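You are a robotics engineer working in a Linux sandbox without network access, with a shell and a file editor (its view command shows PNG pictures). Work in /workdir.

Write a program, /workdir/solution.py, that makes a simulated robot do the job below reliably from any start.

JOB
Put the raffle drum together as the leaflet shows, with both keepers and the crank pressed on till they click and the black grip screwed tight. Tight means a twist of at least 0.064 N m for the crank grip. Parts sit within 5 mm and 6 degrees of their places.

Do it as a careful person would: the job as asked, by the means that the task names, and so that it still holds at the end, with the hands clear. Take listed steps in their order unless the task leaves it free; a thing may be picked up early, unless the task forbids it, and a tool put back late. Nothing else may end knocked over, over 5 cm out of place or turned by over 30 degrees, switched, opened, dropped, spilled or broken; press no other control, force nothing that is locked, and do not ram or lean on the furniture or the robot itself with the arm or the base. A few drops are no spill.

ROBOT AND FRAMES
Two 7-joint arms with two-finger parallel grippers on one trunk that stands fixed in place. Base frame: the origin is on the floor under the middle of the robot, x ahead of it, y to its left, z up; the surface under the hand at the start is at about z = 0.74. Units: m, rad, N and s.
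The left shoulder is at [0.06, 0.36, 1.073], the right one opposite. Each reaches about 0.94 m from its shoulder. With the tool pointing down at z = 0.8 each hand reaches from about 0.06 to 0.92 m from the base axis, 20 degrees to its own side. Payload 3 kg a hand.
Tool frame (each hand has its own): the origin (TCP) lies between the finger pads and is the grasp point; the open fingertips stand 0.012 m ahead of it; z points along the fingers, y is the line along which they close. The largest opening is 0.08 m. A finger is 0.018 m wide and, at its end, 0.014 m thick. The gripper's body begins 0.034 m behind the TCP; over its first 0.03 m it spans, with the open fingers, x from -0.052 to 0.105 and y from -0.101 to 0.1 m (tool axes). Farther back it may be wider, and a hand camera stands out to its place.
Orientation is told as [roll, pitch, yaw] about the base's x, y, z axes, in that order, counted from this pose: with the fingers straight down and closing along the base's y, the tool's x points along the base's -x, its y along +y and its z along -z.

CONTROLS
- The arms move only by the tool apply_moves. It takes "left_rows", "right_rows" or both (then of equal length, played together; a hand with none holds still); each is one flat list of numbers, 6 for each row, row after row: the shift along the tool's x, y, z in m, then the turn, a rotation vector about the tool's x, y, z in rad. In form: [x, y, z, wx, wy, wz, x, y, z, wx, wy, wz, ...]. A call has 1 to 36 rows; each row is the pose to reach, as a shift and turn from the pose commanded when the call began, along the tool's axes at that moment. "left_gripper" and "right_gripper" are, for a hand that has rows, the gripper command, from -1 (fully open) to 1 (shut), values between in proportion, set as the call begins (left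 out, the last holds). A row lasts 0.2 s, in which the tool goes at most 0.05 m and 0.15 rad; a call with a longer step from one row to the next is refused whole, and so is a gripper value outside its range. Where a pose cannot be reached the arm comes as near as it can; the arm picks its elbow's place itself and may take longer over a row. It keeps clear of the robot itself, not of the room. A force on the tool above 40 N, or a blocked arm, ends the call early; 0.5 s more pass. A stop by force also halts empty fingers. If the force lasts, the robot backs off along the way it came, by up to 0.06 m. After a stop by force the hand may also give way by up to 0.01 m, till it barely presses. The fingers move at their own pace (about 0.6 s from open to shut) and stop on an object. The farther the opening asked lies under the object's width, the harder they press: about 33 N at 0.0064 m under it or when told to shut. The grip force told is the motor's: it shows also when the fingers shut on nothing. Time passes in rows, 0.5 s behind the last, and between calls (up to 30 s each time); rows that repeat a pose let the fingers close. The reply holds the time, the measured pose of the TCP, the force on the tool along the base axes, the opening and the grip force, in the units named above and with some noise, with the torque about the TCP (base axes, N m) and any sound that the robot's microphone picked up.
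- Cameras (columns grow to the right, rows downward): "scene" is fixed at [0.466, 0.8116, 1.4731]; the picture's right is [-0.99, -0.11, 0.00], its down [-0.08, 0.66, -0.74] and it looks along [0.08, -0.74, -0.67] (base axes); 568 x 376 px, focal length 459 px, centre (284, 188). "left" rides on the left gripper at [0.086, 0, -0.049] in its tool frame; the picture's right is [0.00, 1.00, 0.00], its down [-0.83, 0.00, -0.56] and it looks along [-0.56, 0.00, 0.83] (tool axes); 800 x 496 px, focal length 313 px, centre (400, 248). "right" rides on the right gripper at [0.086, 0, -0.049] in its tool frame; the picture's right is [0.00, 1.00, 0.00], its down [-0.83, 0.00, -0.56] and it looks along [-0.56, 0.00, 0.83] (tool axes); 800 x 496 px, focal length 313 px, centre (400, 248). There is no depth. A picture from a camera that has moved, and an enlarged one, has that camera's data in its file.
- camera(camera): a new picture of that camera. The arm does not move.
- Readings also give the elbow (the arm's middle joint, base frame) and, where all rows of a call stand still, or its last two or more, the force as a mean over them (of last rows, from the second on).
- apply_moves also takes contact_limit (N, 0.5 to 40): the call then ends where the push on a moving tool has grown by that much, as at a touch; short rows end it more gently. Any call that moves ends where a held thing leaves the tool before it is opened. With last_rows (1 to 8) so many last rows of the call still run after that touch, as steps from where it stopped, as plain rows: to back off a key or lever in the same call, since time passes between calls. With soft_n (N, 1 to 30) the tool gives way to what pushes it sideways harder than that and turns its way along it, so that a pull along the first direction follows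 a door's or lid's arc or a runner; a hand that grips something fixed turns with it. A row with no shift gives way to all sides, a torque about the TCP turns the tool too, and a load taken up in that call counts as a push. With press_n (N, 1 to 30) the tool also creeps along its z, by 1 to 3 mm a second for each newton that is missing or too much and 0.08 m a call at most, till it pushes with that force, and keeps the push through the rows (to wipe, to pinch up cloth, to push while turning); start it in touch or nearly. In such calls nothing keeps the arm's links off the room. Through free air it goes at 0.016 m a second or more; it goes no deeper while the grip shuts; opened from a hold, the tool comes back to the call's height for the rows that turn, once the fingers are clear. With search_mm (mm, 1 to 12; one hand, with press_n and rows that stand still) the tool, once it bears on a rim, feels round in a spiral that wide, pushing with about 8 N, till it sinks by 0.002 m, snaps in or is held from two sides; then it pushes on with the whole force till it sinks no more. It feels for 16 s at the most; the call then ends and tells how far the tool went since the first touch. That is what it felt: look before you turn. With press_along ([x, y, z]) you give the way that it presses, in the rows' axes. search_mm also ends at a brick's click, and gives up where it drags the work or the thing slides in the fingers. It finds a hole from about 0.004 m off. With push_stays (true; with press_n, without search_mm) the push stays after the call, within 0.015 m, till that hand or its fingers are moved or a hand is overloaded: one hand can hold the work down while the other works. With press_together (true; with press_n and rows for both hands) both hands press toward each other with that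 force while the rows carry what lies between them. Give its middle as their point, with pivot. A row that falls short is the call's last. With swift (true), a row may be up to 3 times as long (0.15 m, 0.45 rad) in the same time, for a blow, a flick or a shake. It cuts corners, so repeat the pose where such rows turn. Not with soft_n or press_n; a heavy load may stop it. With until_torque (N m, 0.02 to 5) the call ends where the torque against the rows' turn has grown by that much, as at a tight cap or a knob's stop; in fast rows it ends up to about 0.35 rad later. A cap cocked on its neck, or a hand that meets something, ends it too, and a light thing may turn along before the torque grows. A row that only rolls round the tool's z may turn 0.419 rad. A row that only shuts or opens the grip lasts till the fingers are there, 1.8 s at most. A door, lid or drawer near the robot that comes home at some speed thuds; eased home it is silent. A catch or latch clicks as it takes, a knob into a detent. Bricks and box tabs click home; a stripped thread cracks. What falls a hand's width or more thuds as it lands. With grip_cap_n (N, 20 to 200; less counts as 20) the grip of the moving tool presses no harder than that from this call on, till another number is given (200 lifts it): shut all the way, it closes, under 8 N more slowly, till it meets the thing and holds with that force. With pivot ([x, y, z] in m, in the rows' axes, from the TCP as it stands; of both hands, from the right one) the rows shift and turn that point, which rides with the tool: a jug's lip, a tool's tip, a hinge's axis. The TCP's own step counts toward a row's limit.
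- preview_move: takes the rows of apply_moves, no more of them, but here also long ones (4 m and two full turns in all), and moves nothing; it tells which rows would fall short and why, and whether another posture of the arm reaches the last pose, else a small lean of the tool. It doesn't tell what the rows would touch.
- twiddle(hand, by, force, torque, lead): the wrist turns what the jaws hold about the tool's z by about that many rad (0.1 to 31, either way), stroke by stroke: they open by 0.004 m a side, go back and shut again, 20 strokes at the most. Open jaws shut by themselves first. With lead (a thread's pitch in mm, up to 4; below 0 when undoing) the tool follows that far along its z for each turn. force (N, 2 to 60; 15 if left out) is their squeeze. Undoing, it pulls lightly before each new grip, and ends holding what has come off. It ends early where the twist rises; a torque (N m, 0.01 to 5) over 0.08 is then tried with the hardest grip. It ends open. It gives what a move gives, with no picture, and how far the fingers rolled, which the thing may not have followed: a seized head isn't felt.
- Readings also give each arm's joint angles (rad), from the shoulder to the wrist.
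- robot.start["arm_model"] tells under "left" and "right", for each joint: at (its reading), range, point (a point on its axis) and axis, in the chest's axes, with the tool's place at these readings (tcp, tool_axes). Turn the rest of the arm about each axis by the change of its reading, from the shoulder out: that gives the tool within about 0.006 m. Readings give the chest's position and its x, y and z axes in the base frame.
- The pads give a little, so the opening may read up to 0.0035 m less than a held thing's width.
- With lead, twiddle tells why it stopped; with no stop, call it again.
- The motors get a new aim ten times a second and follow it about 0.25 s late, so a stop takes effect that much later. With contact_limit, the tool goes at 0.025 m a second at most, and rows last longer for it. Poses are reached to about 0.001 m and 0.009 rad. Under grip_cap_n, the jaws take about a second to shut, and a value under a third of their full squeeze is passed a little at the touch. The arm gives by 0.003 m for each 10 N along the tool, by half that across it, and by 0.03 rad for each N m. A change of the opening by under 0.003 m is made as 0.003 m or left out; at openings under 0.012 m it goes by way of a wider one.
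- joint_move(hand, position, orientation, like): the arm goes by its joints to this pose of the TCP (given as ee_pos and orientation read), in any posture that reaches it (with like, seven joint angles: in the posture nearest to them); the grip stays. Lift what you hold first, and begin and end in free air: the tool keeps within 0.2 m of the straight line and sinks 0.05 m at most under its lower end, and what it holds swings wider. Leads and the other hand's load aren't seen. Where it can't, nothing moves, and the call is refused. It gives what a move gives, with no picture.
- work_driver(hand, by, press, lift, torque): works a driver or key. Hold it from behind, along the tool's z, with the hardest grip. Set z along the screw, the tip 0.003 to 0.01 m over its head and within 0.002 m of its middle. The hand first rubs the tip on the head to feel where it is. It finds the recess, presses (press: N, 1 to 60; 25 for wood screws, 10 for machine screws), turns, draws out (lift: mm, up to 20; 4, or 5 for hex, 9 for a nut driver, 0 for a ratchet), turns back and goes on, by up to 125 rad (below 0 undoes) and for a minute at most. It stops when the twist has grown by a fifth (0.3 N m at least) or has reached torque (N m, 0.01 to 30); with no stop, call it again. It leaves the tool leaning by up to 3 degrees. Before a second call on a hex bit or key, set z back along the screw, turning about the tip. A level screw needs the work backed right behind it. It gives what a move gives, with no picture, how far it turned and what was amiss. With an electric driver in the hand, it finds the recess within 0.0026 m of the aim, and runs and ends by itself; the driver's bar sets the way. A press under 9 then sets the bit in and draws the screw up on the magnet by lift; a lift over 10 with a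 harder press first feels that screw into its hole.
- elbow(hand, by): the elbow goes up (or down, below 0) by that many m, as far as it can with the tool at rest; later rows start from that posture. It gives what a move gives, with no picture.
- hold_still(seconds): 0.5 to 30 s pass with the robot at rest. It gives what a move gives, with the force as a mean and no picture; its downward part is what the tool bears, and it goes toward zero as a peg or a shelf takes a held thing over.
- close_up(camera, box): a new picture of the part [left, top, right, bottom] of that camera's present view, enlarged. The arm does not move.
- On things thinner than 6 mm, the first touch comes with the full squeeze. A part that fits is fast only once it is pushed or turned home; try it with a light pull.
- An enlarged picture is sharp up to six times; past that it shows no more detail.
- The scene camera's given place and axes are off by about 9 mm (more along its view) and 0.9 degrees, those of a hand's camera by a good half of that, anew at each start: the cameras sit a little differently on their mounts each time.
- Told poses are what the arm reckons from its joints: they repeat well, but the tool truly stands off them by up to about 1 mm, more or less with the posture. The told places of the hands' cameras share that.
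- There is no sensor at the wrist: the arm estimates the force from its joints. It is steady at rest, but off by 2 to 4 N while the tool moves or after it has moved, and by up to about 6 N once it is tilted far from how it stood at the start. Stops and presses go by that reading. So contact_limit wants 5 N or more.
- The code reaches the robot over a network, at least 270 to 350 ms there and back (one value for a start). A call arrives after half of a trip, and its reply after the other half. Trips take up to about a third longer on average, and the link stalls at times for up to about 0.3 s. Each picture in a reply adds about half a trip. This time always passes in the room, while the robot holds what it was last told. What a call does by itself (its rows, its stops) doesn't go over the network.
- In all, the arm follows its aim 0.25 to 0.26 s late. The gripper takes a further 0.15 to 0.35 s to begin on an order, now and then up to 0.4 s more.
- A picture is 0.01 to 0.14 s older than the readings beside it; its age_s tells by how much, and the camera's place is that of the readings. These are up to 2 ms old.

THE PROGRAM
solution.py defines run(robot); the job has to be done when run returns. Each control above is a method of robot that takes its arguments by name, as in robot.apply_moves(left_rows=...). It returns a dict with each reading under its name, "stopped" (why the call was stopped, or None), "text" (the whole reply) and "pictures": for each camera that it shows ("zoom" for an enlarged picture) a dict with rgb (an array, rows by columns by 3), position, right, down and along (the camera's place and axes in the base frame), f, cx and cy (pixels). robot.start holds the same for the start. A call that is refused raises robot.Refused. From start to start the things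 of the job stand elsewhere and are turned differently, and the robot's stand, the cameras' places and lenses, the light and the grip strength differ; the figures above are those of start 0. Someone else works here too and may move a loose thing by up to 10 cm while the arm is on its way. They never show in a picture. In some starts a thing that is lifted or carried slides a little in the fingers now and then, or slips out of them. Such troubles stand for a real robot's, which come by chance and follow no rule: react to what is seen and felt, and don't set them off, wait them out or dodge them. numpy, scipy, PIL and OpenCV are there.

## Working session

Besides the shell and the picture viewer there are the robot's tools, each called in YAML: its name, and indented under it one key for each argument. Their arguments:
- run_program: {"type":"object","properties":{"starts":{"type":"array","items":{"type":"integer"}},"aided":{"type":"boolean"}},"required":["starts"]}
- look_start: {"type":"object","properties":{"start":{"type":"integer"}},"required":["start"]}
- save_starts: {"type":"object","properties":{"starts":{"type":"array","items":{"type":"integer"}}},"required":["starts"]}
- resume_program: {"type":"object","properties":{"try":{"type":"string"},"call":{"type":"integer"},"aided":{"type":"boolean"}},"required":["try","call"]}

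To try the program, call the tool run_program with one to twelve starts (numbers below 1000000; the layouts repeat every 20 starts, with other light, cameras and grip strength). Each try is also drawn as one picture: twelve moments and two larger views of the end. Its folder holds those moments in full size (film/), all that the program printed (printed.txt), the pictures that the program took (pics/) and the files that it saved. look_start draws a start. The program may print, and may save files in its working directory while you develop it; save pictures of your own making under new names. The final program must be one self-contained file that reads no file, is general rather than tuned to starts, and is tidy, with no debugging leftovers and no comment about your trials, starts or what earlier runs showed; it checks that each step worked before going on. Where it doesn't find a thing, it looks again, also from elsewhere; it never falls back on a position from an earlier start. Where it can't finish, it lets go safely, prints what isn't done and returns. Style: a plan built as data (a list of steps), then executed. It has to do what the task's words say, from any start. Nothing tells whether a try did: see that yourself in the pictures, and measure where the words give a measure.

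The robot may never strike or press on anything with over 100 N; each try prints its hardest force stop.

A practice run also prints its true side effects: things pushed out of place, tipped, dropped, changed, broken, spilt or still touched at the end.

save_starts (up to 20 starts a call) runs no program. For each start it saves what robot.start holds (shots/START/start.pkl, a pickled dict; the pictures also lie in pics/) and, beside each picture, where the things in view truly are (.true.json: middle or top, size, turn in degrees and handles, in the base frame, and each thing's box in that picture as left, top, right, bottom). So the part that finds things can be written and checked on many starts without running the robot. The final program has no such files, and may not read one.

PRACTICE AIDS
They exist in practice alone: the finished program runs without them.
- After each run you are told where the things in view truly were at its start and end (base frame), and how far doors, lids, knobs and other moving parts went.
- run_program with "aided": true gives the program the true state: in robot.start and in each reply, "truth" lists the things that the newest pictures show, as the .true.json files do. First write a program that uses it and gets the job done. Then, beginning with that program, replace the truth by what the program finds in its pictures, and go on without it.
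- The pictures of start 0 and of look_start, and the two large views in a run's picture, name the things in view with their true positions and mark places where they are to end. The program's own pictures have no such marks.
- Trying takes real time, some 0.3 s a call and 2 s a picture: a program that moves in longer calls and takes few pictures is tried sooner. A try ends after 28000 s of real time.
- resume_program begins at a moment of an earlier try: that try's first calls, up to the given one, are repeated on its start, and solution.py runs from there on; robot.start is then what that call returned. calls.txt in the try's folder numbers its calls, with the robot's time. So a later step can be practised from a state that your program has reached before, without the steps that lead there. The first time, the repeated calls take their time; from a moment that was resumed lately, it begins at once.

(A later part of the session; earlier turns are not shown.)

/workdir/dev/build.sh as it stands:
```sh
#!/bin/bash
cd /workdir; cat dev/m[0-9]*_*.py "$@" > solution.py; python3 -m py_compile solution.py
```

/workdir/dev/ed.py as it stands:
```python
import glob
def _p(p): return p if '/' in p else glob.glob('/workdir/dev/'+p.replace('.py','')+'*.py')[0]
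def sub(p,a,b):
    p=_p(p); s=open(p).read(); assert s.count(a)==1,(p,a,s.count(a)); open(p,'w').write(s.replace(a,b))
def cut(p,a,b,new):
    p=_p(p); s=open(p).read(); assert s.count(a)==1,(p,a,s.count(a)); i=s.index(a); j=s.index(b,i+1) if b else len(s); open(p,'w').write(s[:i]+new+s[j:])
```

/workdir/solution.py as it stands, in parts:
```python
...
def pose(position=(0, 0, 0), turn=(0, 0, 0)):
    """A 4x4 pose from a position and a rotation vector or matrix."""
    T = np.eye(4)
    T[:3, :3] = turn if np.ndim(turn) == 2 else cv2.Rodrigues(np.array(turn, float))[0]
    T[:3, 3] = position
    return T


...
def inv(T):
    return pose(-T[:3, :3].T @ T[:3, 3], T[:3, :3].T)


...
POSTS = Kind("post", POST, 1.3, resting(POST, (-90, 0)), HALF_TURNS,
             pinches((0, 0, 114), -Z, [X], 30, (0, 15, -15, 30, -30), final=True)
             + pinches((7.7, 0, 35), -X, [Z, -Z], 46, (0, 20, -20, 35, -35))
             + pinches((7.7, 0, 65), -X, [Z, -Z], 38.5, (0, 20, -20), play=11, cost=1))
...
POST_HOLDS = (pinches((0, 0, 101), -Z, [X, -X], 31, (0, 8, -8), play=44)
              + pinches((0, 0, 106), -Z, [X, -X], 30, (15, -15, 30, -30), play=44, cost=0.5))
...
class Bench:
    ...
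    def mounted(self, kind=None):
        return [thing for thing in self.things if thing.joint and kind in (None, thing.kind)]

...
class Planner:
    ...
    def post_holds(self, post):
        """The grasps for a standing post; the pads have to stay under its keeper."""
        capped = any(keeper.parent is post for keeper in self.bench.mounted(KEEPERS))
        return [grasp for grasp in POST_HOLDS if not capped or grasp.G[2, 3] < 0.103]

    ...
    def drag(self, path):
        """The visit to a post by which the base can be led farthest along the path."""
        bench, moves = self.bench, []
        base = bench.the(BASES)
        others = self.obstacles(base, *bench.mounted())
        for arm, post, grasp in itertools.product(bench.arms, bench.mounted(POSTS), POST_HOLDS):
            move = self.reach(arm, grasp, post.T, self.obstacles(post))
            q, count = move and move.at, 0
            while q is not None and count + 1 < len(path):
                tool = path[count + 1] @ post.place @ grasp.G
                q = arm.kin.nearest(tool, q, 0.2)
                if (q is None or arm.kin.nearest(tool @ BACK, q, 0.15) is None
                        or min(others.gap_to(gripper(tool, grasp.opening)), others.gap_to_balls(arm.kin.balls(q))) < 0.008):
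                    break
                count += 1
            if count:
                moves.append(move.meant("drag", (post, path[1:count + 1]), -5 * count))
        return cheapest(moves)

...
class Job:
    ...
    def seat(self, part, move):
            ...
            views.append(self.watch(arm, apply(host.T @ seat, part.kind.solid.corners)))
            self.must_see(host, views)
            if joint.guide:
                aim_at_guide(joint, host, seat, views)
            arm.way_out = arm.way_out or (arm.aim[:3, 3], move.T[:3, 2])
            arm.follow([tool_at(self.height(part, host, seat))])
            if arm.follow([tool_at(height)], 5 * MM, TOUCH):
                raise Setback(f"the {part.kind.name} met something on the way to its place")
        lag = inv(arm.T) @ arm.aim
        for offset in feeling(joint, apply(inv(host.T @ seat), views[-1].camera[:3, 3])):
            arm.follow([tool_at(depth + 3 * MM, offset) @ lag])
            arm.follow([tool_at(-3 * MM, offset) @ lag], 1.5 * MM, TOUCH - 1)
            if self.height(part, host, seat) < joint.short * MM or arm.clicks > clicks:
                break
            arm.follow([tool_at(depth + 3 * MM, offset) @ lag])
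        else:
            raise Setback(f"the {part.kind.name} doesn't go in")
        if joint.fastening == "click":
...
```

```bash
cd /workdir && sed -n 118,215p dev/m6_plan.py; cat dev/z_dev.py
```

```text
            return None
        Q, strain = Q[fits], np.maximum(kin.strain(Q[fits]), kin.strain(rolled[fits]))
        ends = [tool @ BACK] + ([] if lift is None else [pose(lift) @ tool])
        room = 0.012
        for P in [tool, *(blend(tool, end, share) for end in ends for share in (0.25, 0.55, 1)), *rolling(tool, roll)]:
            hand = gripper(P, grasp.opening)
            if self.bench.over_table(hand) < 0.8 * MM or (room := obstacles.gap_to(hand, room)) < 0:
                return None
        for i in np.argsort(strain)[::8][:6]:
            postures = [Q[i]] + [kin.nearest(end, Q[i], self.leeway) for end in ends]
            if all(q is not None and obstacles.gap_to_balls(kin.balls(q)) > 5 * MM for q in postures):
                distrust = 4 * max(self.bench.mishaps[arm, grasp] - 1, 0)
                return Move(arm, grasp, T, strain[i] + grasp.cost + 1 - room / 0.012 + distrust, *postures)

    def way_off(self, kind, T):
        """The shift that frees a loose part: off a seat that it has dropped onto, or else straight up."""
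        seats = [host.T @ seat for host, seat in self.bench.free_seats(JOINT_OF[kind]) if host.joint]
        return kind.lift * next((S[:3, 2] for S in seats if gap(S, T)[0] < 0.02), Z)

    def picks(self, thing, obstacles):
        for arm, grasp, twin in itertools.product(self.bench.arms, thing.kind.grasps, thing.kind.twins):
            yield self.reach(arm, grasp, thing.T @ twin, obstacles, self.way_off(thing.kind, thing.T))

    def seating(self, arm, grasp, joint, S, obstacles):
        """The visit that puts a part on the seat at S."""
        lift = S[:3, 2] * (joint.depth * MM + joint.part.lift)
        if joint.fastening == "thread":
            return cheapest(self.reach(arm, grasp, S @ spin(Z, a * DEG), obstacles, lift, FIRST_TURN)
                            for a in range(0, 360, 15))
        return cheapest(self.reach(arm, grasp, S @ twin, obstacles, lift) for twin in joint.part.twins)

    def hold(self, arm, joint, obstacles):
        """The visit that steadies the work: the far post is held against the crank's push, and fingertips on top
        of the drum keep it from turning with the grip."""
        if joint is SQUARE:
            thing = min(self.bench.mounted(POSTS), key=lambda post: post.seat[0, 3])
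            T, grasps = thing.T, self.post_holds(thing)
        else:
            thing = self.bench.the(DRUMS)
            T, grasps = upright(thing.T), DRUM_HOLDS
        move = cheapest(self.reach(arm, grasp, T, obstacles) for grasp in grasps)
        return move and move.meant("hold", thing)

    def post_holds(self, post):
        """The grasps for a standing post; the pads have to stay under its keeper."""
        capped = any(keeper.parent is post for keeper in self.bench.mounted(KEEPERS))
        return [grasp for grasp in POST_HOLDS if not capped or grasp.G[2, 3] < 0.103]

    def turning(self, arm, crank, angle, obstacles):
        """The visit that turns the crank by its hub; near a half turn it may go either way round."""
        angles = [a for a in (angle, angle - np.copysign(2 * np.pi, angle)) if abs(a) < 3.8]
        moves = [(self.reach(arm, grasp, crank, obstacles, roll=-a), a) for grasp in CRANK_HOLDS for a in angles]
        return cheapest(move.meant("turn", a) for move, a in moves if move)

    def landing(self, arm):
        """The visit that lowers the arm's load, however it is held, onto a free spot."""
        part, obstacles = arm.load, self.obstacles(arm.load)
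        solid, moves = part.kind.solid, []
        for spot in self.spots(part, ()):
            T = pose((*spot[:2, 3], 0), Z * heading(spot[:, 1])) @ DOWN
            below = -min(apply(T @ part.place, solid.corners)[:, 2].min(), -13 * MM)
            moves.append(self.reach(arm, replace(arm.grasp, G=inv(part.place)),
                                    pose((TABLE + below) * Z) @ T @ part.place, obstacles, (0.03 + solid.radius) * Z))
        return cheapest(moves)

    def waiting(self, arm):
        """The posture in which an arm is out of the way; with a load it stays low over the bare table."""
        if arm.load:
            top, obstacles = self.bench.top, self.obstacles(arm.load)
            space = top.space([thing.body for thing in self.bench.placed() if thing is not arm.load])
            for y, z, x in itertools.product((0.45, 0.35, 0.25), (0.92, 1.0), (0.45, 0.55, 0.65)):
                T = pose((x, y * arm.side, z)) @ DOWN
                bodies = gripper(T, arm.width) + [(arm.load.kind.solid, T @ arm.load.place)]
                if (space[tuple(top.cells(T[:3, 3]))] > 0.05 and len(arm.kin.postures(T))
                        and min(obstacles.gap_to(bodies), self.bench.over_table(bodies)) >= 0.03):
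                    return arm.kin.easiest(T)
        return arm.parked

    def workable(self, joint):
        """Whether a seat is within reach with the base where it is (and, for the crank, all that follows)."""
        bench = self.bench
        fixed = self.obstacles(*bench.spare(joint.part), *bench.lying(), bench.the(CRANKS))

        def seats(arm, joint, poses):
            return any(self.seating(arm, grasp, joint, S, fixed)
                       for S in poses for grasp in joint.part.grasps if grasp.final)

        def serves(arm):
            if joint.steadied:
                raised = bench.the(BASES).T @ FORKS.seats[0] @ spin(X, np.pi) @ SQUARE.seats[0]
                if not (self.turning(arm, raised, np.pi, fixed) and seats(arm, STUD, [raised @ STUD.seats[0]])
                        and all(self.hold(bench.other(arm), held, fixed) for held in {joint, STUD})):
                    return False
            return joint is STUD or seats(arm, joint, [host.T @ seat for host, seat in bench.free_seats(joint)])

        return any(map(serves, bench.arms))

    def in_the_way(self, bodies):


# ======== dev logging ========
import pickle, time, traceback, sys, builtins
np.set_printoptions(precision=2, suppress=True, linewidth=200)
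_f = open('log.txt', 'a'); _depth = [0]; _J = []; _views = []; _rec = []
def log(*a):
    c = _J[0].bench.arms[0].readings['clock'] if _J else 0
    builtins.print('%6.1f' % c, ' ' * _depth[0], *a, file=_f, flush=True)
def print(*a): log('PRINT', *a); builtins.print(*a)
def _d(A, B): return '[%s | %s]' % tuple(' '.join('%.1f' % x for x in v) for v in np.split(twist(inv(A) @ B) / np.repeat([MM, DEG], 3), 2))
def _n(x):
    if isinstance(x, Thing): return x.kind.name
    if isinstance(x, Arm): return x.name
    if isinstance(x, Joint): return x.part.name
    if isinstance(x, Move): return '%s g%s c%.1f at%s' % (x.arm.name, [k.grasps.index(x.grasp) for k in KIT if x.grasp in k.grasps][:1], x.cost, x.T[:3, 3].round(3).tolist())
    if isinstance(x, list): return '[%d]' % len(x) if len(x) > 3 or not all(isinstance(y, Thing) for y in x) else str([_n(y) for y in x])
    return str(x)[:60]
def _trace(cls, name):
    f = getattr(cls, name)
    def g(self, *a, **k):
        log(name.upper(), *map(_n, a)); _depth[0] += 1
        try: return f(self, *a, **k)
        finally: _depth[0] -= 1
    setattr(cls, name, g)
    for s in PLAN:
        if s.skill is f: s.skill = g
for _x in 'survey bring take pick hand_over put set_down seat press_home steady make_room mount turn_crank tighten inspect'.split(): _trace(Job, _x)
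_init = Job.__init__
def _i(self, robot): _init(self, robot); _J[:] = [self]
Job.__init__ = _i
_call = Arm.call
def _c(self, control, **k):
    def ctl(**k):
        try: r = control(**k)
        except self.robot.Refused as e: log('refused', e); raise
        self.readings.update(r)
        extra = [l for l in r['text'].split('\n') if not l.startswith(('left_', 'right_', 'chest', 'clock', 'stopped')) and 'joints allow' not in l and 'stops so far' not in l]
        tag = 'swing' if 'like' in k else 'twiddle' if 'by' in k else 'jaws' if self.name + '_gripper' in k else 'touch' if 'contact_limit' in k else 'line'
        far = gap(self.aim, self.T)[0] > 0.002 or 'like' in k and np.abs(self.q - k['like']).max() > 0.15
        if tag != 'swing' or extra or r['stopped'] or far:
            log('.', self.name[0], tag, _d(self.aim, self.T), 'F', self.reading('ft_force').tolist(), 'w%.1f' % (self.width * 1000), (r['stopped'] or '')[:70], extra or '', 'POSTURE %s %s' % (self.q, np.array(k['like'])) if 'like' in k and far else '')
        return r
    return _call(self, ctl, **k)
Arm.call = _c
_cal = Arm.calibrate
def _k(self):
    r = _cal(self); log('cal', self.name, r and _d(np.eye(4), self.fix)); return r
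Arm.calibrate = _k
_SOL = {id(v): k for k, v in list(globals().items()) if isinstance(v, Solid)}
def _state():
    b = _J[0].bench
    ix = lambda p: None if p is None else p.name if isinstance(p, Arm) else b.things.index(p)
    return [(t.place, ix(t.parent), t.joint and t.joint.part.name, t.seat) for t in b.things]
_look = look; _pic = Arm.picture; _last = []
def _p(self, *a, **k): _last[:] = [_pic(self, *a, **k)]; return _last[0]
Arm.picture = _p
def look(bench, arm, points=None, **k):
    v = _look(bench, arm, points, **k); v.id = len(_views); p = {k: x for k, x in _last[0].items() if k != 'rgb'}
    _views.append(dict(pic=p, sum=int(np.asarray(_last[0]['rgb'], np.int64).sum()), fix=v.fix, arm=arm.name, state=_state(), tools=[a.T for a in bench.arms],
                       scene=[(bench.things.index(k) if isinstance(k, Thing) else None, _SOL[id(s)], T) for k, (s, T) in v.scene.items()]))
    return v
_sight = sight
def sight(thing, views, *a):
    f = _sight(thing, views, *a); _rec.append(('sight', _J[0].bench.things.index(thing), [v.id for v in views], _state(), f.T, f.score))
    log('sight', thing.kind.name, [v.id for v in views], '%.2f/%.2f' % (f.score, f.share), _d(thing.T, f.T), 'seat' + _d(thing.parent.T @ thing.seat, f.T) if thing.joint else ''); return f
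_fit = fit; _best = [0]
def fit(*a, **k):
    f = _fit(*a, **k); _best.append(f.score); return f
_ll = sight_load
def sight_load(p, view):
    before = p.place; _best[:] = []; st = _state(); f = _ll(p, view); P = inv(view.tool) @ f.T
    log('load', p.kind.name, view.id, '%.2f %.2f' % (_best[0], f.score), _d(np.eye(4), P @ inv(before)), 'vs grasp', _d(np.eye(4), P @ p.parent.grasp.G), 'SLID%d' % len(_best) if len(_best) > 1 else '')
    _rec.append(('load', _J[0].bench.things.index(p), [view.id], st, P, f.score))
    return f
_oas = on_a_seat
def on_a_seat(bench, kind, views):
    _best[:] = [0]; f = _oas(bench, kind, views); log('on_a_seat', kind.name, '%.2f' % max(_best), f is not None); return f
_fr = find_roll; _ev = evidence; _evs = []
def evidence(*a, **k): _evs.append(_ev(*a, **k)); return _evs[-1]
def find_roll(bench, views):
    _evs[:] = []; _fr(bench, views); log('roll', np.round(_evs).tolist())
TRIES = 4
_search = search
def search(kind, *a, **k):
    f = _search(kind, *a, **k); log('search', kind.name, f[0] is not None and f[0][:3, 3].round(3).tolist(), f[1]); return f
_examine = examine
def examine(kind, T, views):
    f = _examine(kind, T, views); log('examine', kind.name, [v.id for v in views], f is not None and (f[:3, 3].round(3).tolist(), f[2, :3].round(2).tolist()))
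    if f is not None: _rec.append(('examine', KIT.index(kind), [v.id for v in views], _state(), f, 1))
    return f
_h = Job.height
def _hh(self, *a): r = _h(self, *a); log('height %.1f' % (r * 1000)); return r
Job.height = _hh
_run = run
def run(robot):
    t0 = time.time()
    try: _run(robot)
    except Exception: log(traceback.format_exc()); builtins.print(traceback.format_exc()[-700:])
    finally:
        pickle.dump((_views, _rec, _J[0].bench.top and _J[0].bench.top.__dict__, _state(), {k: v for k, v in _J[0].bench.arms[0].readings.items() if k != 'pictures'}), open('rec.pkl', 'wb'))
        log('END real %.0f cpu %.0f views %d' % (time.time() - t0, time.process_time(), len(_views)))
```

```bash
cd /workdir && cat dev/m7_sight.py dev/sm.py
```

```text
# ---------------------------------------------------------------- keeping track of things

SEEN, SEEN_IN_HAND = 0.5, 0.62
SITE = box((-125, 160), (-75, 75), (0, 200)).corners


def look(bench, arm, points=None, zoom=4):
    """A view from the arm's camera, if points are given an enlarged one of these."""
    view, other = View(arm.picture(points, zoom), arm.fix), bench.other(arm)
    hands = gripper(view.tool, arm.width + 2.6 * MM * bool(arm.load))[1:] + gripper(other.T, other.width)
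    view.scene = {thing: thing.body for thing in bench.placed()} | dict(enumerate(hands))
    return view


def sight(thing, views):
    """Fits a thing to the views: where it should be and, if it isn't plainly there, round about."""
    solid, own, T = thing.kind.solid, [view.onto(thing) for view in views], thing.T

    def settle(start, reach=5 * MM):
        if thing.joint:
            return fit(solid, start, own, thing.joint.play, reach=reach)
        if thing.parent:
            return fit(solid, start, own, (0.5, 0.5, 0.5, 0.7, 0.7, 0.7), thing.parent.T, reach)
        return fit_lying(solid, start, own, reach)

    first, about = [T], [pose((x, y, 0)) @ T for x, y in itertools.product((0, -0.008, 0.008), repeat=2)]
    if thing.joint:
        first = [thing.parent.T @ thing.seat]
    if thing.joint is FORKS:
        first = [first[0] @ spin(X, twist(inv(first[0]) @ T)[3] + a * DEG) for a in (0, -10, 10, -22, 22)]
    if thing.joint is SQUARE:
        about += [T @ spin(Z, a * DEG) for a in (-10, 10, -20, 20)]
    return best_fit(map(settle, first), map(settle, [T]), (settle(start, 10 * MM) for start in about))


def locate(thing, views):
    """Corrects the place of a thing and of what it is mounted on; tells whether it is there."""
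    if thing.joint:
        locate(thing.parent, views)
    found = sight(thing, views)
    if seen(found):
        thing.T = found.T
    return seen(found)


def seen(found):
    return found.score > SEEN and found.share > 0.12


def aim_at_guide(joint, host, seat, views):
    """Corrects the host's place by the very hole or pin that the part has to meet."""
    slack = (1, 1, 0.01, 0.01, 0.01, 1 if joint is SLOT else 0.01)
    found = fit(joint.guide, host.T @ seat, [view.onto(host) for view in views], slack, reach=2 * MM)
    if found.score > 0.65:
        host.T = found.T @ inv(seat)


def sight_load(part, view):
    """Fits a part to a view from the hand that holds it; it may have slid or swung in the fingers."""
    solid, own, tool = part.kind.solid, [view.onto(part)], view.tool
    held = fit(solid, tool @ part.place, own, (1, 1, 0.03, 0.3, 0.1, 2), tool, 2.5 * MM)
    if held.score > 0.7 and abs((inv(tool) @ held.T @ inv(part.place))[0, 3]) < 0.5 * MM:
        return held

    def slid(shifts, tilts):
        for (x, z), tilt, roll in itertools.product(shifts, tilts, (0, -20, 20) if solid is DRUM else [0]):
            start = tool @ pose((x * MM, 0, z * MM), Y * tilt * DEG) @ part.place @ spin(X, roll * DEG)
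            yield fit(solid, start, own, (3, 1, 3, 8, 8, 8) if solid is DRUM else (3, 1, 3, 0.5, 6, 3), tool, 5 * MM)

    return best_fit(slid([(0, 0)], [0]), slid([(0, 0), (0, 6), (-5, 0), (5, 0)], (0, -8, 8, -20, 20)),
                    slid(itertools.product((-12, 12, -20, 20, -28, 28), (-3, 4)), (0, -12, 12)),
                    slid([(0, 0), (0, 6)], [*range(-90, -29, 10), *range(30, 91, 10)]))


def find_roll(bench, views):
    """Decides which of the mounted drum's six sides is up: by the crank once that is on, else by the hatch."""
    drum, crank, grip = map(bench.the, (DRUMS, CRANKS, GRIPS))
    ways = [drum.T @ spin(X, k * 60 * DEG) for k in range(6)]
    if crank.joint:
        views = [view.onto(crank).onto(grip) for view in views]
        marks = [evidence(CRANK, fit(CRANK, T @ crank.seat, views, SQUARE.play).T, views) for T in ways]
    else:
        marks = [evidence(HATCH, T, [view.onto(drum) for view in views]) for T in ways]
    if max(marks) > max(marks[0], 0) + 25:
        drum.T = ways[np.argmax(marks)]


def on_a_seat(bench, kind, views):
    """The pose of a part of that kind that has dropped onto one of its free seats, or None."""
    joint = JOINT_OF.get(kind)
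    seats = [host.T @ seat for host, seat in bench.free_seats(joint) if host.joint or host.kind is BASES] if joint else []
    found = max((fit(kind.solid, S @ pose(height * MM * Z), views, (1, 1, 4, 3, 3, 3), reach=5 * MM)
                 for S in seats for height in np.arange(0, joint.depth, 5)), default=None)
    return found.T if found and found.score > 0.7 and found.share > 0.3 else None


def take_stock(bench, views, site_views):
    """Checks that all things are where they were and searches for those that aren't.

    Returns the parts that need a closer look, each with its likeliest pose."""
    sign, rest = bench.the(SIGNS), bench.the(RESTS)
    missing, doubtful = [], []
    for thing in bench.things:
        if thing.parent not in bench.arms and (thing is not rest or sign.joint):
            found = thing.place is not None and sight(thing, site_views if thing.joint else views)
            if found and seen(found):
                thing.T = found.T
            elif not found or found.share > 0.3:
                missing.append(thing)
            if thing.joint is FORKS:
                find_roll(bench, site_views)
    for thing in missing:
        views, site_views = ([view.onto(thing) for view in some] for some in (views, site_views))
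        if thing.kind.grasps and not thing.joint:
            thing.lay(None)
    for thing in missing:
        taken = [other.body for other in bench.placed() if other not in (thing, rest)]
        T, sure = on_a_seat(bench, thing.kind, site_views) if site_views else None, True
        if T is None:
            T, sure = search(thing.kind, views, taken)
            sure = not thing.kind.grasps or sure and not bench.top
        if T is not None and not sure:
            doubtful.append((thing, T))
        if T is not None and not thing.joint:
            thing.place = T
            if thing is sign and rest.place is None:
                rest.place = T @ inv(SIGNS.rests[0])
            for view in views:
                view.scene |= {new: new.body for new in (thing, rest) if new.place is not None}
    return doubtful
# one-line-per-action summary of dev logs
import sys,re,glob
for d in sys.argv[1:]:
  for f in sorted(glob.glob(f'/workdir/runs/{d}/log.txt')):
    out=[]; 
    for l in open(f):
        m=re.match(r'\s*([\d.]+)\s+(.*)',l)
        if not m: out.append('\n'+l.rstrip()); continue
        t,s=m.groups(); w=s.split()
        if w[0]=='SEAT': out.append(f' | {float(t):.0f} {w[1]}({w[2][0]})')
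        elif w[0] in('HAND_OVER','PUT','SET_DOWN','MAKE_ROOM','TIGHTEN','INSPECT'): out.append(' '+w[0].lower()+(':'+w[1] if len(w)>1 else ''))
        elif w[0]=='height': out.append(' '+w[1])
        elif w[0]=='PRINT': out.append(f'\n   !! {t} '+s.split(': ',1)[-1][:110]+'\n')
        elif w[0]=='END': out.append(f' {t} '+s)
        elif 'SLID' in s: out.append(' ~%.0f,%.0f'%tuple(max(abs(float(x)) for x in p.split()) for p in s.split('[')[1].split(']')[0].split('|')))
        elif w[0]=='refused': out.append(' REFUSED')
        elif 'heard' in s: out.append(' <'+re.search(r"heard: ([^']*)",s).group(1)+'>')
    print('==',f.split('/')[-2],''.join(out))
```

```bash
cd /workdir && export OMP_NUM_THREADS=1 OPENBLAS_NUM_THREADS=1 && python3 - <<'E'
exec(open('dev/ed.py').read())
sub('m6','''        for arm, post, grasp in itertools.product(bench.arms, bench.mounted(POSTS), POST_HOLDS):
''','''        holds = [(post, grasp) for post in bench.mounted(POSTS) for grasp in self.post_holds(post)]
        for arm, (post, grasp) in itertools.product(bench.arms, holds):
''')
sub('m8','''        lag = inv(arm.T) @ arm.aim
''','''        lag = pose(turn=(inv(arm.T) @ arm.aim)[:3, :3])
''')
E
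dev/build.sh dev/z_dev.py && python3 -c "import ast;ast.parse(open('solution.py').read())"
```

```text
(no output)
```

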